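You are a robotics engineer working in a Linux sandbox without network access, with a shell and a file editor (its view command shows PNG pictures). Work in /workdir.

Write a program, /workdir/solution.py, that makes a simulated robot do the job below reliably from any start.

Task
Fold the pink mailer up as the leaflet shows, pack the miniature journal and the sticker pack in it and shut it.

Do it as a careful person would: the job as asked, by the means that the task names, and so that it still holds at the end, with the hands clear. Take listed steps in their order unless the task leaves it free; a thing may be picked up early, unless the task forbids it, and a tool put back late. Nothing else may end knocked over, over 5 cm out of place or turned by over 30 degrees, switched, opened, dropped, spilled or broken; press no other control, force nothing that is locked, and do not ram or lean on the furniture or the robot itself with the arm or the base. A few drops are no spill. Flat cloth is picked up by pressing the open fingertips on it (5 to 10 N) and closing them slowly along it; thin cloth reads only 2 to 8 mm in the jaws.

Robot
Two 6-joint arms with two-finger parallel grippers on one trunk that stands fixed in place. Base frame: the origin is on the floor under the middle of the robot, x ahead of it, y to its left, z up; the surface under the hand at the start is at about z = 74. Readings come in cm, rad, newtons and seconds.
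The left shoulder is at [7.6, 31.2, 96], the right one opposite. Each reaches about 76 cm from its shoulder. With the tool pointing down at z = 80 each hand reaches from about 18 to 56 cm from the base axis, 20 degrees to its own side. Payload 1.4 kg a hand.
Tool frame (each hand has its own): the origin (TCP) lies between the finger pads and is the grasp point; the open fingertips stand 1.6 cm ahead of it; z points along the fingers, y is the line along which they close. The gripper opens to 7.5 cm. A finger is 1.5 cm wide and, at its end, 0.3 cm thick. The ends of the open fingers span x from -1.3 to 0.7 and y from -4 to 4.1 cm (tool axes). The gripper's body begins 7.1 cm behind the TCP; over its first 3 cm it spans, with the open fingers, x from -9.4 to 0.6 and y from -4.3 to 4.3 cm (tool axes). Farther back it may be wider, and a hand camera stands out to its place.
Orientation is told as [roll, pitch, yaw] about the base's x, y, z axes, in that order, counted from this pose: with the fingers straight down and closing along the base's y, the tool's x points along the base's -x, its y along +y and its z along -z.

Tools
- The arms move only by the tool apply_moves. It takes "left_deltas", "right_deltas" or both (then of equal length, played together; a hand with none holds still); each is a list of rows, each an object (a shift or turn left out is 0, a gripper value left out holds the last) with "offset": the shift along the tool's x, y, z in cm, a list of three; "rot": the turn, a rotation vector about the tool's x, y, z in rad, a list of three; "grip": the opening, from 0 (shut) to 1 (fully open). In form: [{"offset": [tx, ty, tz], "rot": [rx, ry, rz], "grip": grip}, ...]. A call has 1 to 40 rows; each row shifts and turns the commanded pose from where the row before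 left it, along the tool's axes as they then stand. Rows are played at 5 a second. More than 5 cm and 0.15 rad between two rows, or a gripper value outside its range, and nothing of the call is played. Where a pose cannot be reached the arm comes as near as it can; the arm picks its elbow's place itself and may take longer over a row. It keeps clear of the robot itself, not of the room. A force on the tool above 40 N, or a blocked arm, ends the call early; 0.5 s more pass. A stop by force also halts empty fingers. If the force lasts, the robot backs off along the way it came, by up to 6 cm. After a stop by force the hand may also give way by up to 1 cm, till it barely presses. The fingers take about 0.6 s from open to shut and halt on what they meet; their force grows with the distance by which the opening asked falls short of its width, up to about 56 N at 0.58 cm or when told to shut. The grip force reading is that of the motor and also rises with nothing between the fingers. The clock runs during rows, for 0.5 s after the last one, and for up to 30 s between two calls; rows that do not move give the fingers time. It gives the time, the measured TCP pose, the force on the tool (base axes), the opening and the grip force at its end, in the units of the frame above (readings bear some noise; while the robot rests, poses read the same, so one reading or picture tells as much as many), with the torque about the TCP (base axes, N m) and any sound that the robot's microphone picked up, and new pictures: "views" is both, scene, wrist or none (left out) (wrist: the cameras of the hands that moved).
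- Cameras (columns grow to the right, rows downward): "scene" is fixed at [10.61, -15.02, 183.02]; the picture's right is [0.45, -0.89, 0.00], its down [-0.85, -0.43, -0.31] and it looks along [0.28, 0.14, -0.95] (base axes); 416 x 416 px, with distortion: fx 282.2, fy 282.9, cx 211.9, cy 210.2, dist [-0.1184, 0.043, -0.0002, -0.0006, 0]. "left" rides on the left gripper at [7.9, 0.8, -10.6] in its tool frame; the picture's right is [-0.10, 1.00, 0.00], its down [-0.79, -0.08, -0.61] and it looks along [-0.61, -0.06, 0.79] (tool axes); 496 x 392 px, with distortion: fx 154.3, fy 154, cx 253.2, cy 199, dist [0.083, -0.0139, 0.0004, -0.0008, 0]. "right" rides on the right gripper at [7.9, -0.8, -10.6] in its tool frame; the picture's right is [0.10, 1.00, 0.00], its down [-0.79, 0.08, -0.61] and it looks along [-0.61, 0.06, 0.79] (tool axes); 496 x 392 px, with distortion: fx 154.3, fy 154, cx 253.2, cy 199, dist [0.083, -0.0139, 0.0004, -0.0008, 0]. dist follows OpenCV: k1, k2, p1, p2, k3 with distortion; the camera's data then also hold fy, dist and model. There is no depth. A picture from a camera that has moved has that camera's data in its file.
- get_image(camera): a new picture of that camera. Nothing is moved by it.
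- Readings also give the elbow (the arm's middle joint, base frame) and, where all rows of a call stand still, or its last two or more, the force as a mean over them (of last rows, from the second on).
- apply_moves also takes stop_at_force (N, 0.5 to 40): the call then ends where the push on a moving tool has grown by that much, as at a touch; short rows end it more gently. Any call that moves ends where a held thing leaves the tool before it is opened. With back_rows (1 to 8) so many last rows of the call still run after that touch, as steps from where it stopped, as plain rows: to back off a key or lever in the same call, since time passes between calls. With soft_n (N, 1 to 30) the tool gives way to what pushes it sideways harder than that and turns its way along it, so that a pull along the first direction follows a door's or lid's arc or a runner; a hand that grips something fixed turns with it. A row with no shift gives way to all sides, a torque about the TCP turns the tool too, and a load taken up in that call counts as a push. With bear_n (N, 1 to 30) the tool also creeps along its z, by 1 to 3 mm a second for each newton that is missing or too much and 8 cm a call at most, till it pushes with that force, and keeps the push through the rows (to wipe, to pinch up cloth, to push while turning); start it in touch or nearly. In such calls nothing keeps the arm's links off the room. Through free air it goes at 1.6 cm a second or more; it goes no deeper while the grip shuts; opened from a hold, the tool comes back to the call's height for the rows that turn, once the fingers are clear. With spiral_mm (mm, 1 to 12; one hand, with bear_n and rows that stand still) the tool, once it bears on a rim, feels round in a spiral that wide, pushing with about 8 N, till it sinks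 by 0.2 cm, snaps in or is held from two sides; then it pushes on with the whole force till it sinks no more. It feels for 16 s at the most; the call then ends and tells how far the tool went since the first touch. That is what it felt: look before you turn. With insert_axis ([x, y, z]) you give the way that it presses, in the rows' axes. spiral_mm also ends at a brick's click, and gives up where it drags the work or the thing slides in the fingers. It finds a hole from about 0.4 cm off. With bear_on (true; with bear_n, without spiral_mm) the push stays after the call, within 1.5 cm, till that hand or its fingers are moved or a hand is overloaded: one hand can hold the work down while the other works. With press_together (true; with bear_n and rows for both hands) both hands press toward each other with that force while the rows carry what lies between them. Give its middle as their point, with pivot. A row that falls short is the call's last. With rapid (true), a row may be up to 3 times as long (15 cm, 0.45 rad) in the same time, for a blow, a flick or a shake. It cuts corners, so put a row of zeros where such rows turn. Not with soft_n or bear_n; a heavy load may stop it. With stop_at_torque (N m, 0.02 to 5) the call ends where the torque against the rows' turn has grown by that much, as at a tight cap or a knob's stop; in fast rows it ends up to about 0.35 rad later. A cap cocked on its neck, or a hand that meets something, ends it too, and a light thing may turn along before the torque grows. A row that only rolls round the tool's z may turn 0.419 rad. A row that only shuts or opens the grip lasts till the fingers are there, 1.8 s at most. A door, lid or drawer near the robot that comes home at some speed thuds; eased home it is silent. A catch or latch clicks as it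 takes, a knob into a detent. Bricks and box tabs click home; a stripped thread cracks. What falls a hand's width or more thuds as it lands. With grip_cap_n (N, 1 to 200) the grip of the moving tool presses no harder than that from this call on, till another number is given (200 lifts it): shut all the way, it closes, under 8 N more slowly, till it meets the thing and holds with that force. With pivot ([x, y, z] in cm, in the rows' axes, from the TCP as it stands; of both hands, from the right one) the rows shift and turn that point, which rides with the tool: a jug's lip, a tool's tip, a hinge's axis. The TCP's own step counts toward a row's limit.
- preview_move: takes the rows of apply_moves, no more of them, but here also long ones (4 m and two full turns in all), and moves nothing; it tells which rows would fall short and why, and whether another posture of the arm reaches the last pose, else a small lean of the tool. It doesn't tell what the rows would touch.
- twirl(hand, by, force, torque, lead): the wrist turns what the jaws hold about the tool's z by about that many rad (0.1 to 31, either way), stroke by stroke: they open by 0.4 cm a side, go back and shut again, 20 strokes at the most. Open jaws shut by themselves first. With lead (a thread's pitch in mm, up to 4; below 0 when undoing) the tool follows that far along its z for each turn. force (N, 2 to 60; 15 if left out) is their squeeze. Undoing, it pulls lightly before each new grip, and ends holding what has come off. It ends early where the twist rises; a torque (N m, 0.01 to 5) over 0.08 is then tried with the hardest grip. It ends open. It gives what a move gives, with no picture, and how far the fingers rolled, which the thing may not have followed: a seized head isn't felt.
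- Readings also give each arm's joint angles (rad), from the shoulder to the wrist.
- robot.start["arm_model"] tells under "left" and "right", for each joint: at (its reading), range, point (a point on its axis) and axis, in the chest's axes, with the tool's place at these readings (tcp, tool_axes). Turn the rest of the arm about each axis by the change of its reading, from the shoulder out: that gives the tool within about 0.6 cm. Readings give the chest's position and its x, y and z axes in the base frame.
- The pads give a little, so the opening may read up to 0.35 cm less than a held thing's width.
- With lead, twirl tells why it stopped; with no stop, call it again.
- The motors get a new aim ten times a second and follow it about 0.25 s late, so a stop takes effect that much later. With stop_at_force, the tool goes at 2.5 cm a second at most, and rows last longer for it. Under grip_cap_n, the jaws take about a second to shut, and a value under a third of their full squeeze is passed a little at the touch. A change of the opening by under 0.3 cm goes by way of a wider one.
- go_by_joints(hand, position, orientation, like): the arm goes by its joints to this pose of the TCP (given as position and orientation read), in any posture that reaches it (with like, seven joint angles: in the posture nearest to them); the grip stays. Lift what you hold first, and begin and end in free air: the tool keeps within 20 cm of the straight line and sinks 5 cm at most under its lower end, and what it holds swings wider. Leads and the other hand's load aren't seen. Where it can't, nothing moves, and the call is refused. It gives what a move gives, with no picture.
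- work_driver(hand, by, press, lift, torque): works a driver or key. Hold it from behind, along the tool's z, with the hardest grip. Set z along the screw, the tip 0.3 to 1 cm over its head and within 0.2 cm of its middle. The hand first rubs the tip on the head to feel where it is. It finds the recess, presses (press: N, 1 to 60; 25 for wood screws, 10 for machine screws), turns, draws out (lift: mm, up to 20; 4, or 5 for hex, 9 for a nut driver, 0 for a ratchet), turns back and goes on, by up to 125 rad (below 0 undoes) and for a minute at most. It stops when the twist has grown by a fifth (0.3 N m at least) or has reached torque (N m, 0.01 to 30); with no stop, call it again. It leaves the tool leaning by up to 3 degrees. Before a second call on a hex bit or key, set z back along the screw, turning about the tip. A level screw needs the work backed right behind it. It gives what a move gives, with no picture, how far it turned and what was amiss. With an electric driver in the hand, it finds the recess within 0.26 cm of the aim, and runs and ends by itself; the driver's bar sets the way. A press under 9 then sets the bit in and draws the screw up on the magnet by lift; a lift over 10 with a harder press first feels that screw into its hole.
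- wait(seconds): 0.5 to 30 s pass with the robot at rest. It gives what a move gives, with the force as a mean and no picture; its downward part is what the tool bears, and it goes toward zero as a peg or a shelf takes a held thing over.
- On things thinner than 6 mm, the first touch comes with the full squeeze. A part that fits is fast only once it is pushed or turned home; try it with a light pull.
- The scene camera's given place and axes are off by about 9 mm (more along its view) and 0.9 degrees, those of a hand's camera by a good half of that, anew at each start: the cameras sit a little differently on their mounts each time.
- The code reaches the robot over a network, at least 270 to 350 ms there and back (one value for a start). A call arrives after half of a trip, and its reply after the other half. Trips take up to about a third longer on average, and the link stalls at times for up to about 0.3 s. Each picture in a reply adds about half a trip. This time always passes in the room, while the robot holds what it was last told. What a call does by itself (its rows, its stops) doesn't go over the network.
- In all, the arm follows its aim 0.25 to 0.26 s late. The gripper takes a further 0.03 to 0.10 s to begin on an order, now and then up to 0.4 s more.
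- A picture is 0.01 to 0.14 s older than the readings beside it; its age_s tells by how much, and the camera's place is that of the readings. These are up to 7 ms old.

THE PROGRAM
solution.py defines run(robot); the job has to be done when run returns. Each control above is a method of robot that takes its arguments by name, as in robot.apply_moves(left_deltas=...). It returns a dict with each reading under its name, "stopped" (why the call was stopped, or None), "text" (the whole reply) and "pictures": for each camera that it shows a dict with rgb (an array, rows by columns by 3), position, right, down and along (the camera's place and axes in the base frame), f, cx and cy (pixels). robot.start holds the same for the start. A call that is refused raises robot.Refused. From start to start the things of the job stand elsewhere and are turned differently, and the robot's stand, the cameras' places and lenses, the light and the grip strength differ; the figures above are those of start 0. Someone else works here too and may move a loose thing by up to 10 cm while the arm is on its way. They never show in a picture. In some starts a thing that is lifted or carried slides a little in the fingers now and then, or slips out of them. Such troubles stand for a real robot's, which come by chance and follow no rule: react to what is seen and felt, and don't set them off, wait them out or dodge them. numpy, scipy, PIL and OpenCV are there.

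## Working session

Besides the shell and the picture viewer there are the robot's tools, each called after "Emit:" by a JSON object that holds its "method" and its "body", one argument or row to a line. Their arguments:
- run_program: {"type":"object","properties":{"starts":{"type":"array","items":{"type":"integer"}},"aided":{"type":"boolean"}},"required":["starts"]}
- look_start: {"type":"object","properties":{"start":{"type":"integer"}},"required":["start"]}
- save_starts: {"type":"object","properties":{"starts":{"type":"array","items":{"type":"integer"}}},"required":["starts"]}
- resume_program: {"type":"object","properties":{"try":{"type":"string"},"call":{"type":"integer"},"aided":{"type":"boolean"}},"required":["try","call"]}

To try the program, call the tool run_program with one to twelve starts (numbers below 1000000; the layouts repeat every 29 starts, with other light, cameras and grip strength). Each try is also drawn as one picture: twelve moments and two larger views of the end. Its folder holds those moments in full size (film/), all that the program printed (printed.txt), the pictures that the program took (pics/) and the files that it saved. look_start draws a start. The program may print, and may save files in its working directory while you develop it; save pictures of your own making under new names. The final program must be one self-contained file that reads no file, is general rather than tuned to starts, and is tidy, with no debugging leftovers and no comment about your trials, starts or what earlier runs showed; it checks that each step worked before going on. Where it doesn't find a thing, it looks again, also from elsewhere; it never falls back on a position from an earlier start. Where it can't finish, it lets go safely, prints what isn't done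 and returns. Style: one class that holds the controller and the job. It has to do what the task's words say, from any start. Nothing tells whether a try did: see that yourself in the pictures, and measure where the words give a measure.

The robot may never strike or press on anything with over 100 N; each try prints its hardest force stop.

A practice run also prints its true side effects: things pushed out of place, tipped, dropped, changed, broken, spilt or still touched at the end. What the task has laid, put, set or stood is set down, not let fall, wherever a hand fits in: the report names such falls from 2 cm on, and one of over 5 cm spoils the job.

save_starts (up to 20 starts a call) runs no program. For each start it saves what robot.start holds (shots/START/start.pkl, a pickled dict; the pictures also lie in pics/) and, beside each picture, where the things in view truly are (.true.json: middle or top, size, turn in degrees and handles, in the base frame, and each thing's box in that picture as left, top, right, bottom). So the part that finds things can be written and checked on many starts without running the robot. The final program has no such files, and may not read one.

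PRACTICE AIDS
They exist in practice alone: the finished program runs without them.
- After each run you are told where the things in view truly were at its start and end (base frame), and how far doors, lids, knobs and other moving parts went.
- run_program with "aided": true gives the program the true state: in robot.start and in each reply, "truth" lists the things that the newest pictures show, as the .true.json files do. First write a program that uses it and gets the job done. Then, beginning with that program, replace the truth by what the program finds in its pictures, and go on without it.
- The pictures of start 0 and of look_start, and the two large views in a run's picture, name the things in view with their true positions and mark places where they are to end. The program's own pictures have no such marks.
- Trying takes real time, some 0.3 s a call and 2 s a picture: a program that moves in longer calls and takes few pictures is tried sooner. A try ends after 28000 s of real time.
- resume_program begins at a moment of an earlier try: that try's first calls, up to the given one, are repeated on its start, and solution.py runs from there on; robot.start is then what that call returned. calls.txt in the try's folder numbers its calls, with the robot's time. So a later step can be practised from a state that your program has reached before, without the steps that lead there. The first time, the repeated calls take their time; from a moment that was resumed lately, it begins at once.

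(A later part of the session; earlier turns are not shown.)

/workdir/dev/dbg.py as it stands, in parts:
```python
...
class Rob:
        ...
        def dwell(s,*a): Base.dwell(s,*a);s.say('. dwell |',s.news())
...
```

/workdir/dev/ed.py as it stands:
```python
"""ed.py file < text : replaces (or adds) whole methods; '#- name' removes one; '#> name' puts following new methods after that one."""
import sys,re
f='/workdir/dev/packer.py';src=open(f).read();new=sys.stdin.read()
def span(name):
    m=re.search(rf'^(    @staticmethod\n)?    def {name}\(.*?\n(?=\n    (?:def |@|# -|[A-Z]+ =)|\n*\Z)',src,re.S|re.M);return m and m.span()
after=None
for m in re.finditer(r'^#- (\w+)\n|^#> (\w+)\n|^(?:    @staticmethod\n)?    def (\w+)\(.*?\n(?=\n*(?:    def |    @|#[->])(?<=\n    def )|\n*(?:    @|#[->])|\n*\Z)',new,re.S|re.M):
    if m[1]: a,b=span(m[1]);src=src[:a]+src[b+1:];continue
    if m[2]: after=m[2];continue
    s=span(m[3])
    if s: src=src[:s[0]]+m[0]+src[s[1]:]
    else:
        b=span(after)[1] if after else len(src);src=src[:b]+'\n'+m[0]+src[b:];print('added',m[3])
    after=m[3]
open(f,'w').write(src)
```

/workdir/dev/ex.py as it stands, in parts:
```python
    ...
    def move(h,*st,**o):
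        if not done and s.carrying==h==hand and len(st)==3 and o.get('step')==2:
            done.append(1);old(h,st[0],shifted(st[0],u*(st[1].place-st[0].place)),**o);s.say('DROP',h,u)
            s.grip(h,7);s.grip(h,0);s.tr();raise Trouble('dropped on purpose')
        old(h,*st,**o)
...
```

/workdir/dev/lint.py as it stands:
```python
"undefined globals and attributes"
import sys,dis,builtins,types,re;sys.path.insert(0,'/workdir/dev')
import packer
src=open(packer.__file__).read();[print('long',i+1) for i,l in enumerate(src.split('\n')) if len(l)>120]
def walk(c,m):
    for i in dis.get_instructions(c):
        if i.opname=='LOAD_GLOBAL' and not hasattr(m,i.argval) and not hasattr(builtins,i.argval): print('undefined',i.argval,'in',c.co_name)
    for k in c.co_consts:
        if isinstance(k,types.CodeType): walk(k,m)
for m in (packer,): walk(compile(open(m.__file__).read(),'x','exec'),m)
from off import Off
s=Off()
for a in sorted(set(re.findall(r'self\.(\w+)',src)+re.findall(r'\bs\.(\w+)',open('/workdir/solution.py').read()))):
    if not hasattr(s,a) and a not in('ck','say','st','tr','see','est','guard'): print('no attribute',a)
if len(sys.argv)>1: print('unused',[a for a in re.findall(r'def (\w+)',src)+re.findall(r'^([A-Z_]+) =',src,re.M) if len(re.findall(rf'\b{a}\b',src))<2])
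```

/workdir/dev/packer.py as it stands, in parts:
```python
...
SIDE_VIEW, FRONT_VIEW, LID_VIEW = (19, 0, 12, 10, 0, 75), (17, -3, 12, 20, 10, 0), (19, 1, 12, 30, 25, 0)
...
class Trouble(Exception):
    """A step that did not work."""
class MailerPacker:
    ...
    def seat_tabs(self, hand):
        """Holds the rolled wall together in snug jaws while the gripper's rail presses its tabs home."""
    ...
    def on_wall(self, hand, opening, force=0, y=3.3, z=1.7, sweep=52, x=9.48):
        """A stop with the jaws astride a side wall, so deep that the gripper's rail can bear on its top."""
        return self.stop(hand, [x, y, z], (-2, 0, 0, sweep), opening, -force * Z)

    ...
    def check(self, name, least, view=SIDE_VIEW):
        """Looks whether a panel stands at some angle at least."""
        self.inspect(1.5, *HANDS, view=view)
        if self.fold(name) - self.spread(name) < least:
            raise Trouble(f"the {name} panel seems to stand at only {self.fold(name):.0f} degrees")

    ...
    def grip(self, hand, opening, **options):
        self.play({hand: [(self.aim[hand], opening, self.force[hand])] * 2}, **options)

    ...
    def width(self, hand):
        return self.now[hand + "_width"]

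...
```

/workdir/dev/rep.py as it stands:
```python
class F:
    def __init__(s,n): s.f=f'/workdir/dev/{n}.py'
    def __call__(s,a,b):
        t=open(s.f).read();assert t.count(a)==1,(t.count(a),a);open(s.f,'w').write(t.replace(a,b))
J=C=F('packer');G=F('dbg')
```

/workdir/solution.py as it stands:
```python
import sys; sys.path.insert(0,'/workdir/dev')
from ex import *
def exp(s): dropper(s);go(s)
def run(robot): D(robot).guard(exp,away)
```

Emit:
{"method": "run_program", "body": {
  "starts": [112,113,114,115,116,117,118,119],
  "aided": true
}}

```text
start 112: the program ran to its end; ended at 1219 s after 512 calls; force stops 0; side effects: none; picture: runs/104_start112/film.png
truly, at the start (base frame, cm): pink mailer middle [47.8, 11.6, 74.1], turned -173.0 degrees; miniature journal middle [42.5, 31.3, 74.9], turned -128.0 degrees; pink mailer inside top [47.8, 11.2, 74.3], turned -173.0 degrees; sticker pack middle [37.3, -22.1, 74.8], turned -98.0 degrees; pink mailer right front ear middle [34.8, 18.8, 74.1], turned to -0.0 degrees (shut 90.0, open 0.0); pink mailer right outer wall middle [35.1, 10.1, 74.1], turned to -0.0 degrees (shut 90.0, open 0.0); pink mailer right wall top middle [31.8, 9.7, 74.1], turned to -0.0 degrees (shut 90.0, open 0.0); pink mailer right inner wall middle [28.6, 9.3, 74.1], turned to -0.0 degrees (shut 90.0, open 0.0); pink mailer right back ear middle [36.8, 1.5, 74.1], turned to 0.0 degrees (shut 90.0, open 0.0); pink mailer front wall middle [46.8, 20.3, 74.1], turned to 0.0 degrees (shut 90.0, open 0.0); pink mailer right lid wing middle [39.0, -7.2, 74.1], turned to 0.0 degrees (shut 90.0, open 0.0); pink mailer back wall middle [48.8, 2.8, 74.1], turned to -0.0 degrees (shut 90.0, open 0.0); pink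 mailer lid middle [49.8, -5.9, 74.1], turned to -0.0 degrees (shut 90.0, open 0.0); pink mailer left front ear middle [58.8, 21.6, 74.1], turned to -0.0 degrees (shut 90.0, open 0.0); pink mailer tuck flap middle [50.8, -14.1, 74.1], turned to -0.0 degrees (shut 90.0, open 0.0); pink mailer left outer wall middle [60.5, 13.0, 74.1], turned to -0.0 degrees (shut 90.0, open 0.0)
truly, at the end (base frame, cm): pink mailer right wall top middle [36.6, -10.0, 80.1], turned to 89.3 degrees (shut 90.0, open 0.0); pink mailer right outer wall middle [36.6, -10.3, 77.1], turned to 89.5 degrees (shut 90.0, open 0.0); pink mailer left wall top middle [37.0, 9.0, 80.1], turned to 88.6 degrees (shut 90.0, open 0.0); pink mailer right inner wall middle [36.6, -9.6, 77.2], turned to 90.0 degrees (shut 90.0, open 0.0); pink mailer right lid wing middle [36.6, -8.9, 77.7], turned to 96.5 degrees (shut 90.0, open 0.0); pink mailer left outer wall middle [37.0, 9.4, 77.1], turned to 89.5 degrees (shut 90.0, open 0.0); pink mailer left inner wall middle [37.0, 8.7, 77.2], turned to 90.7 degrees (shut 90.0, open 0.0); pink mailer left lid wing middle [37.0, 8.1, 77.6], turned to 93.8 degrees (shut 90.0, open 0.0)
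truly, parts that move: pink mailer right front ear turns from 90 (shut) to 0 (open) degrees: -0 at the start, -10.2 to 139 on the way, 89.5 at the end; pink mailer right outer wall turns from 90 (shut) to 0 (open) degrees: -0 at the start, -0.1 to 90.5 on the way, 89.5 at the end; pink mailer right wall top turns from 90 (shut) to 0 (open) degrees: -0 at the start, -0 to 90.8 on the way, 89.3 at the end; pink mailer right inner wall turns from 90 (shut) to 0 (open) degrees: -0 at the start, -0 to 111.8 on the way, 90 at the end; pink mailer right back ear turns from 90 (shut) to 0 (open) degrees: 0 at the start, -9 to 168.3 on the way, 89.5 at the end; pink mailer front wall turns from 90 (shut) to 0 (open) degrees: 0 at the start, 0 to 139.7 on the way, 89.1 at the end; pink mailer right lid wing turns from 90 (shut) to 0 (open) degrees: 0 at the start, 0 to 164.9 on the way, 96.5 at the end; pink mailer back wall turns from 90 (shut) to 0 (open) degrees: -0 at the start, -0.7 to 110.3 on the way, 91.3 at the end
Trouble: dropped on purpose.

start 113: the program ran to its end; ended at 1213 s after 498 calls; force stops 0; side effects: none; picture: runs/104_start113/film.png
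truly, at the start (base frame, cm): pink mailer middle [44.6, -0.7, 74.1], turned -56.0 degrees; miniature journal middle [42.0, 27.1, 74.9], turned 132.0 degrees; pink mailer inside top [45.0, -0.5, 74.3], turned -56.0 degrees; sticker pack middle [56.2, -33.2, 74.8], turned 163.0 degrees; pink mailer left wall top middle [35.5, 12.6, 74.1], turned to 0.0 degrees (shut 90.0, open 0.0); pink mailer left front ear middle [30.6, 4.4, 74.1], turned to -0.0 degrees (shut 90.0, open 0.0); pink mailer left inner wall middle [33.7, 15.2, 74.1], turned to 0.0 degrees (shut 90.0, open 0.0); pink mailer left outer wall middle [37.4, 9.9, 74.1], turned to -0.0 degrees (shut 90.0, open 0.0); pink mailer left back ear middle [45.0, 14.2, 74.1], turned to 0.0 degrees (shut 90.0, open 0.0); pink mailer front wall middle [37.4, -5.7, 74.1], turned to 0.0 degrees (shut 90.0, open 0.0); pink mailer back wall middle [52.0, 4.3, 74.1], turned to -0.0 degrees (shut 90.0, open 0.0); pink mailer right front ear middle [44.3, -15.6, 74.1], turned to -0.0 degrees (shut 90.0, open 0.0); pink mailer left lid wing middle [53.1, 18.3, 74.1], turned to 0.0 degrees (shut 90.0, open 0.0); pink mailer right outer wall middle [51.9, -11.3, 74.1], turned to -0.0 degrees (shut 90.0, open 0.0); pink mailer lid middle [59.1, 9.2, 74.1], turned to -0.0 degrees (shut 90.0, open 0.0); pink mailer right wall top middle [53.7, -14.0, 74.1], turned to 0.0 degrees (shut 90.0, open 0.0)
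truly, at the end (base frame, cm): pink mailer right wall top middle [37.8, -9.4, 80.1], turned to 89.5 degrees (shut 90.0, open 0.0); pink mailer left wall top middle [36.9, 9.6, 80.1], turned to 89.6 degrees (shut 90.0, open 0.0); pink mailer left front ear middle [33.5, 9.4, 77.1], turned to 89.5 degrees (shut 90.0, open 0.0); pink mailer right outer wall middle [37.9, -9.8, 77.1], turned to 89.5 degrees (shut 90.0, open 0.0); pink mailer left outer wall middle [36.9, 9.9, 77.1], turned to 89.5 degrees (shut 90.0, open 0.0); pink mailer right inner wall middle [37.8, -9.1, 77.2], turned to 89.8 degrees (shut 90.0, open 0.0); pink mailer left lid wing middle [37.0, 8.4, 77.7], turned to 98.7 degrees (shut 90.0, open 0.0)
truly, parts that move: pink mailer left wall top turns from 90 (shut) to 0 (open) degrees: 0 at the start, 0 to 91.1 on the way, 89.6 at the end; pink mailer left front ear turns from 90 (shut) to 0 (open) degrees: -0 at the start, -12.4 to 138.9 on the way, 89.5 at the end; pink mailer left inner wall turns from 90 (shut) to 0 (open) degrees: 0 at the start, 0 to 110.7 on the way, 89.7 at the end; pink mailer left outer wall turns from 90 (shut) to 0 (open) degrees: -0 at the start, -0.1 to 90.5 on the way, 89.5 at the end; pink mailer left back ear turns from 90 (shut) to 0 (open) degrees: 0 at the start, -9.8 to 159 on the way, 89.5 at the end; pink mailer front wall turns from 90 (shut) to 0 (open) degrees: 0 at the start, -0.1 to 140.7 on the way, 88 at the end; pink mailer back wall turns from 90 (shut) to 0 (open) degrees: -0 at the start, -0.6 to 140.7 on the way, 91.3 at the end; pink mailer right front ear turns from 90 (shut) to 0 (open) degrees: -0 at the start, -12.4 to 139.1 on the way, 89.5 at the end
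Trouble: dropped on purpose.

start 114: the program ran to its end; ended at 1242 s after 519 calls; force stops 0; side effects: none; picture: runs/104_start114/film.png
truly, at the start (base frame, cm): pink mailer middle [43.8, -5.7, 74.1], turned -54.0 degrees; miniature journal middle [37.8, 27.7, 74.9], turned 101.0 degrees; pink mailer inside top [44.2, -5.5, 74.3], turned -54.0 degrees; sticker pack middle [37.1, -34.4, 74.8], turned 58.0 degrees; pink mailer left inner wall middle [32.4, 9.9, 74.1], turned to 0.0 degrees (shut 90.0, open 0.0); pink mailer left wall top middle [34.3, 7.3, 74.1], turned to 0.0 degrees (shut 90.0, open 0.0); pink mailer left front ear middle [29.6, -1.1, 74.1], turned to -0.0 degrees (shut 90.0, open 0.0); pink mailer left outer wall middle [36.3, 4.6, 74.1], turned to -0.0 degrees (shut 90.0, open 0.0); pink mailer left back ear middle [43.7, 9.2, 74.1], turned to 0.0 degrees (shut 90.0, open 0.0); pink mailer front wall middle [36.7, -10.9, 74.1], turned to 0.0 degrees (shut 90.0, open 0.0); pink mailer back wall middle [51.0, -0.5, 74.1], turned to -0.0 degrees (shut 90.0, open 0.0); pink mailer left lid wing middle [51.7, 13.5, 74.1], turned to 0.0 degrees (shut 90.0, open 0.0); pink mailer lid middle [58.0, 4.6, 74.1], turned to -0.0 degrees (shut 90.0, open 0.0); pink mailer right front ear middle [43.9, -20.6, 74.1], turned to -0.0 degrees (shut 90.0, open 0.0); pink mailer right outer wall middle [51.4, -16.0, 74.1], turned to -0.0 degrees (shut 90.0, open 0.0); pink mailer right back ear middle [58.0, -10.3, 74.1], turned to 0.0 degrees (shut 90.0, open 0.0)
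truly, at the end (base frame, cm): pink mailer right wall top middle [40.6, -9.4, 80.1], turned to 86.3 degrees (shut 90.0, open 0.0); pink mailer left wall top middle [39.3, 9.6, 80.1], turned to 86.1 degrees (shut 90.0, open 0.0); pink mailer right outer wall middle [40.7, -9.7, 77.1], turned to 89.5 degrees (shut 90.0, open 0.0); pink mailer left outer wall middle [39.3, 10.0, 77.1], turned to 89.5 degrees (shut 90.0, open 0.0); pink mailer right inner wall middle [40.6, -9.0, 77.2], turned to 93.0 degrees (shut 90.0, open 0.0); pink mailer left inner wall middle [39.4, 9.3, 77.2], turned to 93.2 degrees (shut 90.0, open 0.0); pink mailer left lid wing middle [39.4, 8.7, 77.6], turned to 93.0 degrees (shut 90.0, open 0.0)
truly, parts that move: pink mailer left inner wall turns from 90 (shut) to 0 (open) degrees: 0 at the start, 0 to 117.2 on the way, 93.2 at the end; pink mailer left wall top turns from 90 (shut) to 0 (open) degrees: 0 at the start, 0 to 87.6 on the way, 86.1 at the end; pink mailer left front ear turns from 90 (shut) to 0 (open) degrees: -0 at the start, -10.6 to 138.6 on the way, 89.5 at the end; pink mailer left outer wall turns from 90 (shut) to 0 (open) degrees: -0 at the start, -0.3 to 90.4 on the way, 89.5 at the end; pink mailer left back ear turns from 90 (shut) to 0 (open) degrees: 0 at the start, -10.3 to 160.6 on the way, 89.5 at the end; pink mailer front wall turns from 90 (shut) to 0 (open) degrees: 0 at the start, 0 to 139.9 on the way, 89.1 at the end; pink mailer back wall turns from 90 (shut) to 0 (open) degrees: -0 at the start, -0.5 to 110.1 on the way, 91.3 at the end; pink mailer left lid wing turns from 90 (shut) to 0 (open) degrees: 0 at the start, 0 to 157.9 on the way, 93 at the end
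Trouble: dropped on purpose.

start 115: the program ran to its end; ended at 1169 s after 491 calls; force stops 0; side effects: none; picture: runs/104_start115/film.png
truly, at the start (base frame, cm): pink mailer middle [44.7, 1.8, 74.1], turned -83.0 degrees; miniature journal middle [44.5, 45.1, 74.9], turned -84.0 degrees; pink mailer inside top [45.1, 1.8, 74.3], turned -83.0 degrees; sticker pack middle [32.1, -39.2, 74.8], turned -132.0 degrees; pink mailer right front ear middle [37.4, -11.2, 74.1], turned to -0.0 degrees (shut 90.0, open 0.0); pink mailer front wall middle [35.9, 0.8, 74.1], turned to 0.0 degrees (shut 90.0, open 0.0); pink mailer right outer wall middle [46.2, -10.9, 74.1], turned to -0.0 degrees (shut 90.0, open 0.0); pink mailer right wall top middle [46.5, -14.2, 74.1], turned to 0.0 degrees (shut 90.0, open 0.0); pink mailer right inner wall middle [46.9, -17.4, 74.1], turned to 0.0 degrees (shut 90.0, open 0.0); pink mailer right back ear middle [54.7, -9.2, 74.1], turned to 0.0 degrees (shut 90.0, open 0.0); pink mailer left front ear middle [34.6, 12.8, 74.1], turned to -0.0 degrees (shut 90.0, open 0.0); pink mailer back wall middle [53.5, 2.8, 74.1], turned to -0.0 degrees (shut 90.0, open 0.0); pink mailer left outer wall middle [43.2, 14.5, 74.1], turned to -0.0 degrees (shut 90.0, open 0.0); pink mailer left inner wall middle [42.5, 21.0, 74.1], turned to 0.0 degrees (shut 90.0, open 0.0); pink mailer left wall top middle [42.9, 17.8, 74.1], turned to 0.0 degrees (shut 90.0, open 0.0); pink mailer right lid wing middle [63.5, -7.0, 74.1], turned to 0.0 degrees (shut 90.0, open 0.0)
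truly, at the end (base frame, cm): pink mailer right wall top middle [37.5, -10.1, 80.1], turned to 89.9 degrees (shut 90.0, open 0.0); pink mailer left wall top middle [37.2, 9.0, 80.1], turned to 89.9 degrees (shut 90.0, open 0.0); pink mailer right outer wall middle [37.6, -10.4, 77.1], turned to 89.5 degrees (shut 90.0, open 0.0); pink mailer left outer wall middle [37.2, 9.3, 77.1], turned to 89.5 degrees (shut 90.0, open 0.0); pink mailer right inner wall middle [37.5, -9.7, 77.2], turned to 89.4 degrees (shut 90.0, open 0.0); pink mailer left lid wing middle [37.2, 8.0, 77.7], turned to 94.9 degrees (shut 90.0, open 0.0)
truly, parts that move: pink mailer right front ear turns from 90 (shut) to 0 (open) degrees: -0 at the start, -11.7 to 138.7 on the way, 89.5 at the end; pink mailer front wall turns from 90 (shut) to 0 (open) degrees: 0 at the start, 0 to 140.4 on the way, 88.6 at the end; pink mailer right outer wall turns from 90 (shut) to 0 (open) degrees: -0 at the start, -0.1 to 90.5 on the way, 89.5 at the end; pink mailer right wall top turns from 90 (shut) to 0 (open) degrees: 0 at the start, 0 to 91.4 on the way, 89.9 at the end; pink mailer right inner wall turns from 90 (shut) to 0 (open) degrees: 0 at the start, 0 to 111 on the way, 89.4 at the end; pink mailer right back ear turns from 90 (shut) to 0 (open) degrees: 0 at the start, -9.5 to 166.9 on the way, 89.5 at the end; pink mailer left front ear turns from 90 (shut) to 0 (open) degrees: -0 at the start, -11.7 to 138.2 on the way, 89.5 at the end; pink mailer back wall turns from 90 (shut) to 0 (open) degrees: -0 at the start, -0.3 to 110.3 on the way, 91.3 at the end
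Trouble: dropped on purpose.

start 116: the program ran to its end; ended at 1202 s after 472 calls; force stops 0; side effects: mini journal was dropped, not set down; miniature journal was let fall 7 cm into its place; picture: runs/104_start116/film.png
truly, at the start (base frame, cm): pink mailer middle [35.0, 1.2, 74.1], turned -55.0 degrees; miniature journal middle [53.3, 29.2, 74.9], turned 120.0 degrees; pink mailer inside top [35.3, 1.4, 74.3], turned -55.0 degrees; sticker pack middle [38.1, -25.6, 74.8], turned -54.0 degrees; pink mailer front wall middle [27.7, -3.9, 74.1], turned to 0.0 degrees (shut 90.0, open 0.0); pink mailer right front ear middle [34.7, -13.8, 74.1], turned to -0.0 degrees (shut 90.0, open 0.0); pink mailer left front ear middle [20.9, 6.1, 74.1], turned to -0.0 degrees (shut 90.0, open 0.0); pink mailer right outer wall middle [42.3, -9.4, 74.1], turned to -0.0 degrees (shut 90.0, open 0.0); pink mailer right wall top middle [44.1, -12.1, 74.1], turned to 0.0 degrees (shut 90.0, open 0.0); pink mailer left outer wall middle [27.7, 11.7, 74.1], turned to -0.0 degrees (shut 90.0, open 0.0); pink mailer right inner wall middle [46.0, -14.7, 74.1], turned to 0.0 degrees (shut 90.0, open 0.0); pink mailer back wall middle [42.3, 6.2, 74.1], turned to -0.0 degrees (shut 90.0, open 0.0); pink mailer left wall top middle [25.8, 14.4, 74.1], turned to 0.0 degrees (shut 90.0, open 0.0); pink mailer right back ear middle [49.0, -3.8, 74.1], turned to 0.0 degrees (shut 90.0, open 0.0); pink mailer left inner wall middle [24.0, 17.0, 74.1], turned to 0.0 degrees (shut 90.0, open 0.0); pink mailer left back ear middle [35.2, 16.1, 74.1], turned to 0.0 degrees (shut 90.0, open 0.0)
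truly, at the end (base frame, cm): pink mailer left wall top middle [36.3, 10.2, 80.0], turned to 90.5 degrees (shut 90.0, open 0.0); pink mailer left outer wall middle [36.2, 10.5, 77.1], turned to 89.5 degrees (shut 90.0, open 0.0); pink mailer right wall top middle [38.2, -8.7, 80.0], turned to 90.7 degrees (shut 90.0, open 0.0); pink mailer left inner wall middle [36.3, 9.8, 77.1], turned to 88.8 degrees (shut 90.0, open 0.0); pink mailer left lid wing middle [36.4, 9.3, 77.6], turned to 93.1 degrees (shut 90.0, open 0.0); pink mailer right outer wall middle [38.2, -9.1, 77.1], turned to 89.5 degrees (shut 90.0, open 0.0); pink mailer right inner wall middle [38.2, -8.4, 77.1], turned to 88.6 degrees (shut 90.0, open 0.0)
truly, parts that move: pink mailer front wall turns from 90 (shut) to 0 (open) degrees: 0 at the start, 0 to 139.4 on the way, 89 at the end; pink mailer right front ear turns from 90 (shut) to 0 (open) degrees: -0 at the start, -9.6 to 137.7 on the way, 89.5 at the end; pink mailer left front ear turns from 90 (shut) to 0 (open) degrees: -0 at the start, -9.6 to 138.1 on the way, 89.5 at the end; pink mailer right outer wall turns from 90 (shut) to 0 (open) degrees: -0 at the start, -0.1 to 90.5 on the way, 89.5 at the end; pink mailer right wall top turns from 90 (shut) to 0 (open) degrees: 0 at the start, 0 to 92.3 on the way, 90.7 at the end; pink mailer left outer wall turns from 90 (shut) to 0 (open) degrees: -0 at the start, -0 to 90.5 on the way, 89.5 at the end; pink mailer right inner wall turns from 90 (shut) to 0 (open) degrees: 0 at the start, 0 to 111.3 on the way, 88.6 at the end; pink mailer back wall turns from 90 (shut) to 0 (open) degrees: -0 at the start, -0.5 to 110.8 on the way, 91.3 at the end
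Trouble: dropped on purpose.

start 117: the program ran to its end; ended at 1143 s after 467 calls; force stops 0; side effects: sticker pack was dropped, not set down; sticker pack was let fall 7 cm into its place; picture: runs/104_start117/film.png
truly, at the start (base frame, cm): pink mailer middle [37.6, -0.7, 74.1], turned -84.0 degrees; miniature journal middle [31.5, 42.5, 74.9], turned 28.0 degrees; pink mailer inside top [38.0, -0.7, 74.3], turned -84.0 degrees; sticker pack middle [26.7, -28.2, 74.8], turned 45.0 degrees; pink mailer right front ear middle [30.2, -13.7, 74.1], turned to -0.0 degrees (shut 90.0, open 0.0); pink mailer right outer wall middle [38.9, -13.4, 74.1], turned to -0.0 degrees (shut 90.0, open 0.0); pink mailer front wall middle [28.8, -1.6, 74.1], turned to 0.0 degrees (shut 90.0, open 0.0); pink mailer right wall top middle [39.2, -16.7, 74.1], turned to 0.0 degrees (shut 90.0, open 0.0); pink mailer right inner wall middle [39.6, -19.9, 74.1], turned to 0.0 degrees (shut 90.0, open 0.0); pink mailer left front ear middle [27.6, 10.4, 74.1], turned to -0.0 degrees (shut 90.0, open 0.0); pink mailer left wall top middle [35.9, 15.3, 74.1], turned to 0.0 degrees (shut 90.0, open 0.0); pink mailer left outer wall middle [36.2, 12.0, 74.1], turned to -0.0 degrees (shut 90.0, open 0.0); pink mailer left inner wall middle [35.6, 18.5, 74.1], turned to 0.0 degrees (shut 90.0, open 0.0); pink mailer right back ear middle [47.5, -11.8, 74.1], turned to 0.0 degrees (shut 90.0, open 0.0); pink mailer back wall middle [46.4, 0.2, 74.1], turned to -0.0 degrees (shut 90.0, open 0.0); pink mailer left back ear middle [45.0, 12.2, 74.1], turned to 0.0 degrees (shut 90.0, open 0.0)
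truly, at the end (base frame, cm): pink mailer right wall top middle [37.3, -9.9, 80.1], turned to 89.5 degrees (shut 90.0, open 0.0); pink mailer left wall top middle [37.0, 9.1, 80.1], turned to 90.1 degrees (shut 90.0, open 0.0); pink mailer right outer wall middle [37.3, -10.2, 77.1], turned to 89.5 degrees (shut 90.0, open 0.0); pink mailer right inner wall middle [37.3, -9.5, 77.2], turned to 89.8 degrees (shut 90.0, open 0.0); pink mailer left outer wall middle [37.0, 9.5, 77.1], turned to 89.5 degrees (shut 90.0, open 0.0); pink mailer left lid wing middle [37.0, 7.9, 77.7], turned to 99.8 degrees (shut 90.0, open 0.0)
truly, parts that move: pink mailer right front ear turns from 90 (shut) to 0 (open) degrees: -0 at the start, -13.6 to 138.9 on the way, 89.5 at the end; pink mailer right outer wall turns from 90 (shut) to 0 (open) degrees: -0 at the start, -0.1 to 90.5 on the way, 89.5 at the end; pink mailer front wall turns from 90 (shut) to 0 (open) degrees: 0 at the start, 0 to 141.3 on the way, 89 at the end; pink mailer right wall top turns from 90 (shut) to 0 (open) degrees: 0 at the start, 0 to 90.6 on the way, 89.5 at the end; pink mailer right inner wall turns from 90 (shut) to 0 (open) degrees: 0 at the start, 0 to 110.8 on the way, 89.8 at the end; pink mailer left front ear turns from 90 (shut) to 0 (open) degrees: -0 at the start, -13.6 to 139.1 on the way, 89.5 at the end; pink mailer left wall top turns from 90 (shut) to 0 (open) degrees: 0 at the start, 0 to 91.6 on the way, 90.1 at the end; pink mailer left outer wall turns from 90 (shut) to 0 (open) degrees: -0 at the start, -0.1 to 90.4 on the way, 89.5 at the end
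Trouble: dropped on purpose.

start 118: the program ran to its end; ended at 1322 s after 534 calls; force stops 0; side effects: mini journal was dropped, not set down; miniature journal was let fall 7 cm into its place; picture: runs/104_start118/film.png
truly, at the start (base frame, cm): pink mailer middle [40.0, -1.1, 74.1], turned 38.0 degrees; miniature journal middle [44.1, 32.2, 74.9], turned 25.0 degrees; pink mailer inside top [39.7, -0.8, 74.3], turned 38.0 degrees; sticker pack middle [52.2, -24.7, 74.8], turned -94.0 degrees; pink mailer lid middle [29.3, 12.8, 74.1], turned to -0.0 degrees (shut 90.0, open 0.0); pink mailer left lid wing middle [20.6, 6.2, 74.1], turned to 0.0 degrees (shut 90.0, open 0.0); pink mailer back wall middle [34.6, 5.9, 74.1], turned to -0.0 degrees (shut 90.0, open 0.0); pink mailer tuck flap middle [24.2, 19.4, 74.1], turned to -0.0 degrees (shut 90.0, open 0.0); pink mailer left back ear middle [25.1, -1.6, 74.1], turned to 0.0 degrees (shut 90.0, open 0.0); pink mailer right lid wing middle [37.8, 19.5, 74.1], turned to 0.0 degrees (shut 90.0, open 0.0); pink mailer right back ear middle [44.3, 13.2, 74.1], turned to 0.0 degrees (shut 90.0, open 0.0); pink mailer left outer wall middle [29.8, -8.9, 74.1], turned to -0.0 degrees (shut 90.0, open 0.0); pink mailer left wall top middle [27.2, -10.9, 74.1], turned to 0.0 degrees (shut 90.0, open 0.0); pink mailer left inner wall middle [24.7, -12.9, 74.1], turned to 0.0 degrees (shut 90.0, open 0.0); pink mailer right outer wall middle [50.1, 6.7, 74.1], turned to -0.0 degrees (shut 90.0, open 0.0); pink mailer front wall middle [45.4, -8.1, 74.1], turned to 0.0 degrees (shut 90.0, open 0.0)
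truly, at the end (base frame, cm): pink mailer middle [38.3, -1.7, 74.1], turned -92.0 degrees; sticker pack middle [38.7, -5.1, 75.1], turned -91.0 degrees; pink mailer right wall top middle [37.9, -11.3, 80.0], turned to 90.5 degrees (shut 90.0, open 0.0); pink mailer left wall top middle [38.6, 7.8, 80.0], turned to 90.6 degrees (shut 90.0, open 0.0); pink mailer right outer wall middle [37.9, -11.6, 77.1], turned to 89.5 degrees (shut 90.0, open 0.0); pink mailer left outer wall middle [38.6, 8.1, 77.1], turned to 89.5 degrees (shut 90.0, open 0.0); pink mailer left lid wing middle [38.2, 6.5, 79.0], turned to 101.2 degrees (shut 90.0, open 0.0); pink mailer right inner wall middle [38.0, -10.9, 77.1], turned to 88.8 degrees (shut 90.0, open 0.0); pink mailer left inner wall middle [38.6, 7.4, 77.1], turned to 88.7 degrees (shut 90.0, open 0.0)
truly, parts that move: pink mailer lid turns from 90 (shut) to 0 (open) degrees: -0 at the start, -16.3 to 79.2 on the way, 78.7 at the end; pink mailer left lid wing turns from 90 (shut) to 0 (open) degrees: 0 at the start, 0 to 159.9 on the way, 101.2 at the end; pink mailer back wall turns from 90 (shut) to 0 (open) degrees: -0 at the start, -0.7 to 110 on the way, 91.2 at the end; pink mailer tuck flap turns from 90 (shut) to 0 (open) degrees: -0 at the start, -0 to 130.3 on the way, 99.3 at the end; pink mailer left back ear turns from 90 (shut) to 0 (open) degrees: 0 at the start, -10.3 to 158.7 on the way, 89.5 at the end; pink mailer right lid wing turns from 90 (shut) to 0 (open) degrees: 0 at the start, 0 to 164 on the way, 96.5 at the end; pink mailer right back ear turns from 90 (shut) to 0 (open) degrees: 0 at the start, -10.3 to 170.4 on the way, 89.5 at the end; pink mailer left outer wall turns from 90 (shut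) to 0 (open) degrees: -0 at the start, -0.2 to 90.5 on the way, 89.5 at the end
Trouble: dropped on purpose.

start 119: the program ran to its end; ended at 1370 s after 562 calls; force stops 0; side effects: sticker pack was dropped, not set down; sticker pack was let fall 5 cm into its place; picture: runs/104_start119/film.png
truly, at the start (base frame, cm): pink mailer middle [48.2, -3.1, 74.1], turned -8.0 degrees; miniature journal middle [41.0, 36.3, 74.9], turned -58.0 degrees; pink mailer inside top [48.3, -2.7, 74.3], turned -8.0 degrees; sticker pack middle [58.6, -33.9, 74.8], turned -29.0 degrees; pink mailer left inner wall middle [29.1, -0.3, 74.1], turned to -0.0 degrees (shut 90.0, open 0.0); pink mailer left back ear middle [37.5, 7.3, 74.1], turned to 0.0 degrees (shut 90.0, open 0.0); pink mailer left wall top middle [32.3, -0.8, 74.1], turned to -0.0 degrees (shut 90.0, open 0.0); pink mailer left outer wall middle [35.6, -1.3, 74.1], turned to -0.0 degrees (shut 90.0, open 0.0); pink mailer left lid wing middle [40.1, 15.9, 74.1], turned to 0.0 degrees (shut 90.0, open 0.0); pink mailer left front ear middle [35.0, -10.0, 74.1], turned to -0.0 degrees (shut 90.0, open 0.0); pink mailer back wall middle [49.5, 5.6, 74.1], turned to -0.0 degrees (shut 90.0, open 0.0); pink mailer lid middle [50.8, 14.2, 74.1], turned to -0.0 degrees (shut 90.0, open 0.0); pink mailer tuck flap middle [52.0, 22.5, 74.1], turned to -0.0 degrees (shut 90.0, open 0.0); pink mailer front wall middle [46.9, -11.9, 74.1], turned to 0.0 degrees (shut 90.0, open 0.0)
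truly, at the end (base frame, cm): pink mailer left wall top middle [38.2, 9.2, 80.0], turned to 93.9 degrees (shut 90.0, open 0.0); pink mailer right wall top middle [38.2, -9.9, 80.1], turned to 89.5 degrees (shut 90.0, open 0.0); pink mailer left outer wall middle [38.2, 9.5, 77.1], turned to 89.5 degrees (shut 90.0, open 0.0); pink mailer right outer wall middle [38.2, -10.2, 77.1], turned to 89.5 degrees (shut 90.0, open 0.0); pink mailer left lid wing middle [38.5, 8.2, 77.6], turned to 94.4 degrees (shut 90.0, open 0.0); pink mailer right inner wall middle [38.2, -9.5, 77.2], turned to 89.8 degrees (shut 90.0, open 0.0)
truly, parts that move: pink mailer left inner wall turns from 90 (shut) to 0 (open) degrees: -0 at the start, -0 to 112 on the way, 85.4 at the end; pink mailer left back ear turns from 90 (shut) to 0 (open) degrees: 0 at the start, -10 to 154.8 on the way, 89.5 at the end; pink mailer left wall top turns from 90 (shut) to 0 (open) degrees: -0 at the start, -0 to 94.1 on the way, 93.9 at the end; pink mailer left outer wall turns from 90 (shut) to 0 (open) degrees: -0 at the start, -0 to 90.5 on the way, 89.5 at the end; pink mailer left lid wing turns from 90 (shut) to 0 (open) degrees: 0 at the start, 0 to 160.6 on the way, 94.4 at the end; pink mailer left front ear turns from 90 (shut) to 0 (open) degrees: -0 at the start, -14.5 to 138.6 on the way, 89.5 at the end; pink mailer back wall turns from 90 (shut) to 0 (open) degrees: -0 at the start, -0.5 to 110.7 on the way, 88.3 at the end; pink mailer lid turns from 90 (shut) to 0 (open) degrees: -0 at the start, -31.5 to 94 on the way, 94 at the end
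Trouble: dropped on purpose.
Trouble: the lid panel seems to stand at only 52 degrees.
```

```bash
cd /workdir; for d in runs/104_*; do echo $d $(grep -c "seat_tabs.* L(" $d/log.txt) $(grep -c "seat_tabs.* R(" $d/log.txt); grep -A0 "DROP\|TROUBLE\|EXC\|CK packP" $d/log.txt | sed 's/ real.*M(/ M(/; s/ F=.*//' | grep -v "^--\|on purpose" | cut -c1-170; grep -A4 DROP $d/log.txt | grep TRUE | head -1 | sed 's/ F=.*//'; done
```

```text
runs/104_start112 11 6
[348] DROP left 0
[416] CK packP t 958.0 M(38.9 -1.1 0.1 -90.0 0.0) J(40.4 2.6 1.2 -95.0 0.0) P(39.5 -4.3 1.1 -88.0 0.0) Lfe=90 Lbe=90 Lo=90 Lt=89 Li=90 Lw=14 Rfe=90 Rbe=90 Ro=90 Rt=90 Ri=
[350]  TRUE M(38.8 -0.5 0.1 -91.0 0.0) J(39.4 15.1 0.9 -90.0 0.0) P(42.6 -41.9 0.8 -90.0 0.0) Lfe=90 Lbe=90 Lo=90 Lt=90 Li=90 Lw=14 Rfe=90 Rbe=90 Ro=90 Rt=90 Ri=90
runs/104_start113 6 6
[357] DROP right 0
[398] CK packP t 941.9 M(39.3 1.3 0.1 -89.0 0.0) J(40.5 4.0 1.2 90.0 0.0) P(39.6 -2.7 1.1 -85.0 0.0) Lfe=90 Lbe=90 Lo=90 Lt=90 Li=89 Lw=14 Rfe=90 Rbe=90 Ro=90 Rt=90 Ri=89
[359]  TRUE M(39.0 0.4 0.1 -88.0 0.0) J(40.2 3.3 1.2 91.0 0.0) P(38.8 -15.2 0.8 -89.0 0.0)
runs/104_start114 16 6
[344] DROP left 0.35
[405] CK packP t 942.2 M(40.5 0.1 0.1 -89.0 0.0) J(41.6 3.7 1.2 -92.0 180.0) P(41.3 -3.0 1.1 93.0 0.0) Lfe=90 Lbe=90 Lo=90 Lt=87 Li=93 Lw=13 Rfe=90 Rbe=90 Ro=90 Rt=87 Ri=
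[346]  TRUE M(40.5 0.2 0.1 -89.0 0.0) J(39.5 17.6 0.9 -90.0 180.0) P(44.2 -41.5 0.8 91.0 0.0)
runs/104_start115 6 11
[356] DROP right 0.35
[395] CK packP t 909.1 M(38.5 -0.4 0.1 -89.0 0.0) J(40.0 3.1 1.2 -91.0 0.0) P(39.4 -3.7 1.1 93.0 180.0) Lfe=90 Lbe=90 Lo=90 Lt=90 Li=89 Lw=14 Rfe=90 Ro=90 Rt=90 Ri=89
[358]  TRUE M(38.5 -0.4 0.1 -89.0 0.0) J(39.9 2.7 1.2 -90.0 0.0) P(38.2 -17.7 0.8 93.0 180.0)
runs/104_start116 11 6
[326] DROP left 0.7
[362] CK packP t 903.2 M(39.5 0.4 0.1 -87.0 0.0) J(38.9 4.7 1.2 -87.0 180.0) P(40.7 -2.8 1.1 -84.0 0.0) Lbe=90 Lo=90 Lt=91 Li=88 Lw=14 Rfe=90 Ro=90 Rt=91 Ri=88
[328]  TRUE M(39.5 0.4 0.1 -87.0 0.0) J(39.0 4.7 1.2 -87.0 180.0) P(43.1 -41.8 0.8 -90.0 0.0)
runs/104_start117 6 6
[352] DROP right 0.7
[368] CK packP t 875.3 M(38.9 -0.2 0.1 -89.0 0.0) J(40.3 3.0 1.2 -90.0 0.0) P(38.4 -4.8 1.1 -89.0 180.0) Lfe=90 Lbe=90 Lo=90 Lt=90 Li=89 Lw=13 Rfe=90 Rbe=90 Ro=90 Rt=90 R
[354]  TRUE M(38.9 -0.2 0.1 -89.0 0.0) J(40.3 3.0 1.2 -90.0 0.0) P(38.4 -4.8 1.1 -89.0 180.0)
runs/104_start118 6 11
[390] DROP left 1
[427] CK packP t 1028.7 M(38.6 -1.7 0.1 -92.0 0.0) J(38.5 4.3 1.2 88.0 0.0) P(39.1 -5.0 1.1 -90.0 0.0) Lfe=90 Lbe=90 Lo=90 Lt=91 Li=88 Lw=12 Rfe=90 Ro=90 Rt=91 Ri=88
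[392]  TRUE M(38.6 -1.6 0.1 -92.0 0.0) J(38.5 4.3 1.2 88.0 0.0) P(40.9 -43.5 0.8 -93.0 0.0)
runs/104_start119 6 6
[361] DROP right 1
[378] CK packP t 891.5 M(39.3 -0.4 0.1 -89.0 0.0) J(40.4 2.7 1.2 -92.0 0.0) P(38.9 -6.1 1.1 -91.0 0.0) Lfe=90 Lbe=90 Lo=90 Lt=90 Li=89 Lw=13 Rfe=90 Rbe=90 Ro=90 Rt=90 Ri=
[491] TROUBLE the lid panel seems to stand at only 52 degrees ['shut_lid:991', 'check:1065']
[363]  TRUE M(39.3 -0.4 0.1 -89.0 0.0) J(40.4 2.7 1.2 -92.0 0.0) P(38.9 -6.1 1.1 -91.0 0.0)
```

```bash
cd /workdir; for r in 112:L 114:L 116:L 115:R 118:R; do echo $r; grep "seat_tabs.* ${r#*:}(\|dwell\|click\|left the tool" runs/104_start${r%:*}/log.txt | sed -n "/seat_tabs/,/click/p" | sed -n '3,$p' | sed -E 's/ \. seat_tabs//; s/ [LR]\([^)]*\)//; s/ M\([^)]*\)//; s/TEXT stopped in//; s/\(.*held thing//; s/; the comm.*//; s/^\[[0-9]+\]//' | cut -c1-80 | head -22; done; for d in runs/09[57]_* runs/104_*; do tail -12 $d/log.txt | grep "track" | tail -1 | grep -o " B=[0-9]*~[0-9] lid=[0-9]*~[0-9]"; done | tr '\n' ' '
```

```text
112:L
:729 w1.01/0.7 | 
:731 f(-0 -2 2) w0.87/51.2 | 
:735 f(-0 -2 2) w1.04/1.0 | 
:736 e(-0.2 -0.3 -0.3) f(-0 -1 -16) w1.01/1.0 | Lt=68 Li=111
 . dwell | Lt=72 Li=108
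:738 e(0.1 -0.3 -0.4) f(-1 -2 -15) w1.59/0.0 | Lt=78 Li=101
:741 w1.62/0.0 | 
:731 w0.87/52.9 | Li=104
:735 w0.99/3.8 | Lt=75
 TEXT heard: click, click
:736 e(-0.2 -0.4 -0.5) f(-0 -0 -18) w0.99/4.0 | Lt=80 Li=100
 . dwell | 
:738 e(0.0 -0.4 -0.5) f(-1 -1 -18) w1.57/0.0 | 
 . dwell | 
 . dwell | 
 . dwell | 
  row 9  left the tool
  row 2  left the tool
  row 2  left the tool
  row 1  left the tool
 TEXT heard: click, click
114:L
:731 e(0.9 -0.1 0.0) f(-2 -0 1) w0.82/54.9 | Lt=63 Li=116
:735 e(0.9 -0.0 0.1) f(-2 -1 1) w0.91/3.6 | 
:736 e(0.9 -0.5 -0.5) f(-2 -1 -15) w0.91/4.5 | 
 . dwell | Lt=68 Li=112
:738 e(1.1 -0.5 -0.6) f(-3 -2 -14) w1.60/0.1 | Lt=70 Li=102
:741 e(1.1 0.0 0.0) f(-2 -2 2) w1.63/0.5 | 
:731 e(0.8 0.0 0.0) f(-2 -1 2) w0.84/54.9 | Li=111
:735 e(0.8 -0.0 0.1) f(-2 -1 1) w0.91/5.8 | Lt=65 Li=115
:736 e(0.8 -0.5 -0.5) f(-2 -1 -17) w0.91/5.7 | 
 . dwell | Lt=68 Li=112
:738 e(1.1 -0.6 -0.6) f(-3 -2 -16) w1.60/0.0 | Lt=71 Li=102
:741 e(1.0 -0.1 0.0) f(-2 -1 2) w1.61/0.6 | Lt=67 Li=106
:731 e(0.8 -0.1 0.0) f(-2 -1 1) w0.84/54.9 | Li=112
:735 e(0.9 -0.1 0.1) f(-2 -1 1) w1.04/1.4 | Lt=64 Li=115
:736 e(0.8 -0.7 -0.6) f(-2 -1 -17) w1.03/0.1 | Lt=72 Li=107
 TEXT heard: click, click
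:738 e(1.1 -0.8 -0.7) f(-3 -2 -16) w1.60/0.0 | 
 . dwell | 
 . dwell | 
 . dwell | 
  row 9  left the tool
 TEXT heard: click, click
116:L
:731 e(0.6 -0.0 -0.1) w0.86/43.4 | 
:735 e(0.5 -0.2 -0.2) w1.33/1.1 | 
:736 e(0.4 -0.5 -0.4) f(-1 -1 -15) w1.04/8.9 | 
 . dwell | 
:738 e(0.7 -0.5 -0.3) f(-2 -1 -15) w1.64/0.0 | 
:741 e(0.4 -0.3 -0.2) f(-1 -1 2) w1.64/0.1 | 
:731 e(0.4 -0.3 -0.1) f(-1 -1 2) w0.85/56.0 | 
:735 e(0.4 -0.3 -0.2) f(-1 -1 2) w0.94/5.6 | 
:736 e(0.3 -0.8 -0.5) f(-1 1 -19) w0.94/5.2 | Lt=76 Li=105
 TEXT heard: click, click
:738 e(0.5 -0.8 -0.6) f(-2 -0 -18) w1.62/0.2 | Lt=83 Li=96
 . dwell | Lt=88 Li=92
 . dwell |
 . dwell | 
  row 9  left the tool
 TEXT heard: click, click
115:R
:731 e(-0.0 -0.2 -0.4) f(1 -3 4) w0.86/49.8 | 
:735 f(1 -2 3) w0.90/15.2 | 
:736 e(0.2 -0.6 -0.3) f(0 0 -17) w1.17/8.4 | 
 . dwell | 
:738 e(0.0 -0.6 -0.4) f(1 -1 -16) w1.65/1.1 | 
:741 f(1 -2 2) w1.65/0.0 | 
:731 w0.86/49.5 | 
:735 w0.97/1.7 | 
 TEXT heard: click, click
:736 e(0.4 -0.6 -0.4) f(0 -0 -18) w0.97/3.6 | Rt=86 Ri=95
 . dwell | Rt=88 Ri=92
:738 e(0.1 -0.6 -0.5) f(1 -1 -18) w1.56/0.0 | 
 . dwell | 
 . dwell | 
 . dwell | 
 . dwell | 
 . dwell | 
118:R
:729 w0.94/13.2 | 
:731 w0.86/56.7 | 
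:735 w0.94/11.3 | 
  row 2  left the tool
  row 1  left the tool
:736 f(-0 1 -19) w1.12/5.9 | 
 . dwell | 
:738 f(-0 1 -19) w1.62/1.1 | Ri=109
:741 f(-0 2 -3) w1.62/0.0 | 
:731 f(-0 2 -3) w0.86/57.1 | Ri=111
:735 f(-0 3 -3) w0.97/2.5 | 
 TEXT heard: click, click
:736 e(0.3 -0.4 -0.3) f(-0 2 -22) w0.97/6.9 | 
 . dwell | 
:738 e(0.1 -0.4 -0.3) f(0 1 -20) w1.58/0.8 | 
 . dwell | 
 . dwell | 
 . dwell | 
 . dwell | 
 . dwell | Lw=100
 B=92~0 lid=85~0  B=91~0 lid=85~0  B=92~0 lid=85~0  B=92~0 lid=85~0  B=91~0 lid=85~0  B=92~0 lid=85~0  B=92~0 lid=85~0  B=92~0 lid=85~0  B=92~0 lid=84~0  B=92~0 lid=85~0  B=91~0 lid=86~0  B=92~0 lid=85~0  B=91~0 lid=92~1  B=91~0 lid=86~0  B=91~0 lid=85~0  B=92~0 lid=84~1  B=91~0 lid=86~0  B=92~0 lid=85~1  B=91~0 lid=86~0  B=92~0 lid=86~1  B=90~0 lid=80~0  B=88~0 lid=89~0 
```

```bash
cd /workdir; python3 dev/ed.py job <<'E'
    def seat_tabs(self, hand):
        """Holds the rolled wall together in snug jaws while the gripper's rail presses its tabs home."""
        self.sounds = []
        self.move(hand, self.on_wall(hand, 4, 0, -1.2, 2.8, 28, 8.3), self.on_wall(hand, 3.6, 0, 3.6, 2.1, x=8.5),
                  step=0.6)
        self.move(hand, self.on_wall(hand, 2.2, 0, 3.6, 2, x=9), self.on_wall(hand, 1, 0, 3.5, 2.4), step=0.15)
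        for gap in (0.15, 0.17, 0.11, 0.19, 0.14, 0.07, 0.16, 0.12):
            self.grip(hand, 0)
            if self.width(hand) < 0.6:
                raise Trouble(f"the {hand} wall did not roll over")
            snug = self.width(hand) + gap
            self.grip(hand, snug)
            settling = [self.on_wall(hand, snug, 0, 3.4, 2.2)] * 10
            self.move(hand, *settling, *[self.on_wall(hand, snug, force) for force in np.linspace(0, 22, 10)])
            self.dwell(2)
            self.grip(hand, 1.6)
            self.dwell(1.5)
            if "click" in self.sounds:
                return
            self.move(hand, self.on_wall(hand, 1.6, 10), self.on_wall(hand, 1.6, 0, 3.4, 2.2))
        raise Trouble(f"the {hand} wall's tabs did not click home")
E
cd dev; python3 - <<'E'
from rep import *
J('self.check("lid", 79, LID_VIEW)','self.check("lid", 82, LID_VIEW)')
E
cd ..; python3 dev/lint.py 1; dev/F <<E
def exp(s): go(s)
E
```

```text
unused ['__init__', 'run']
```

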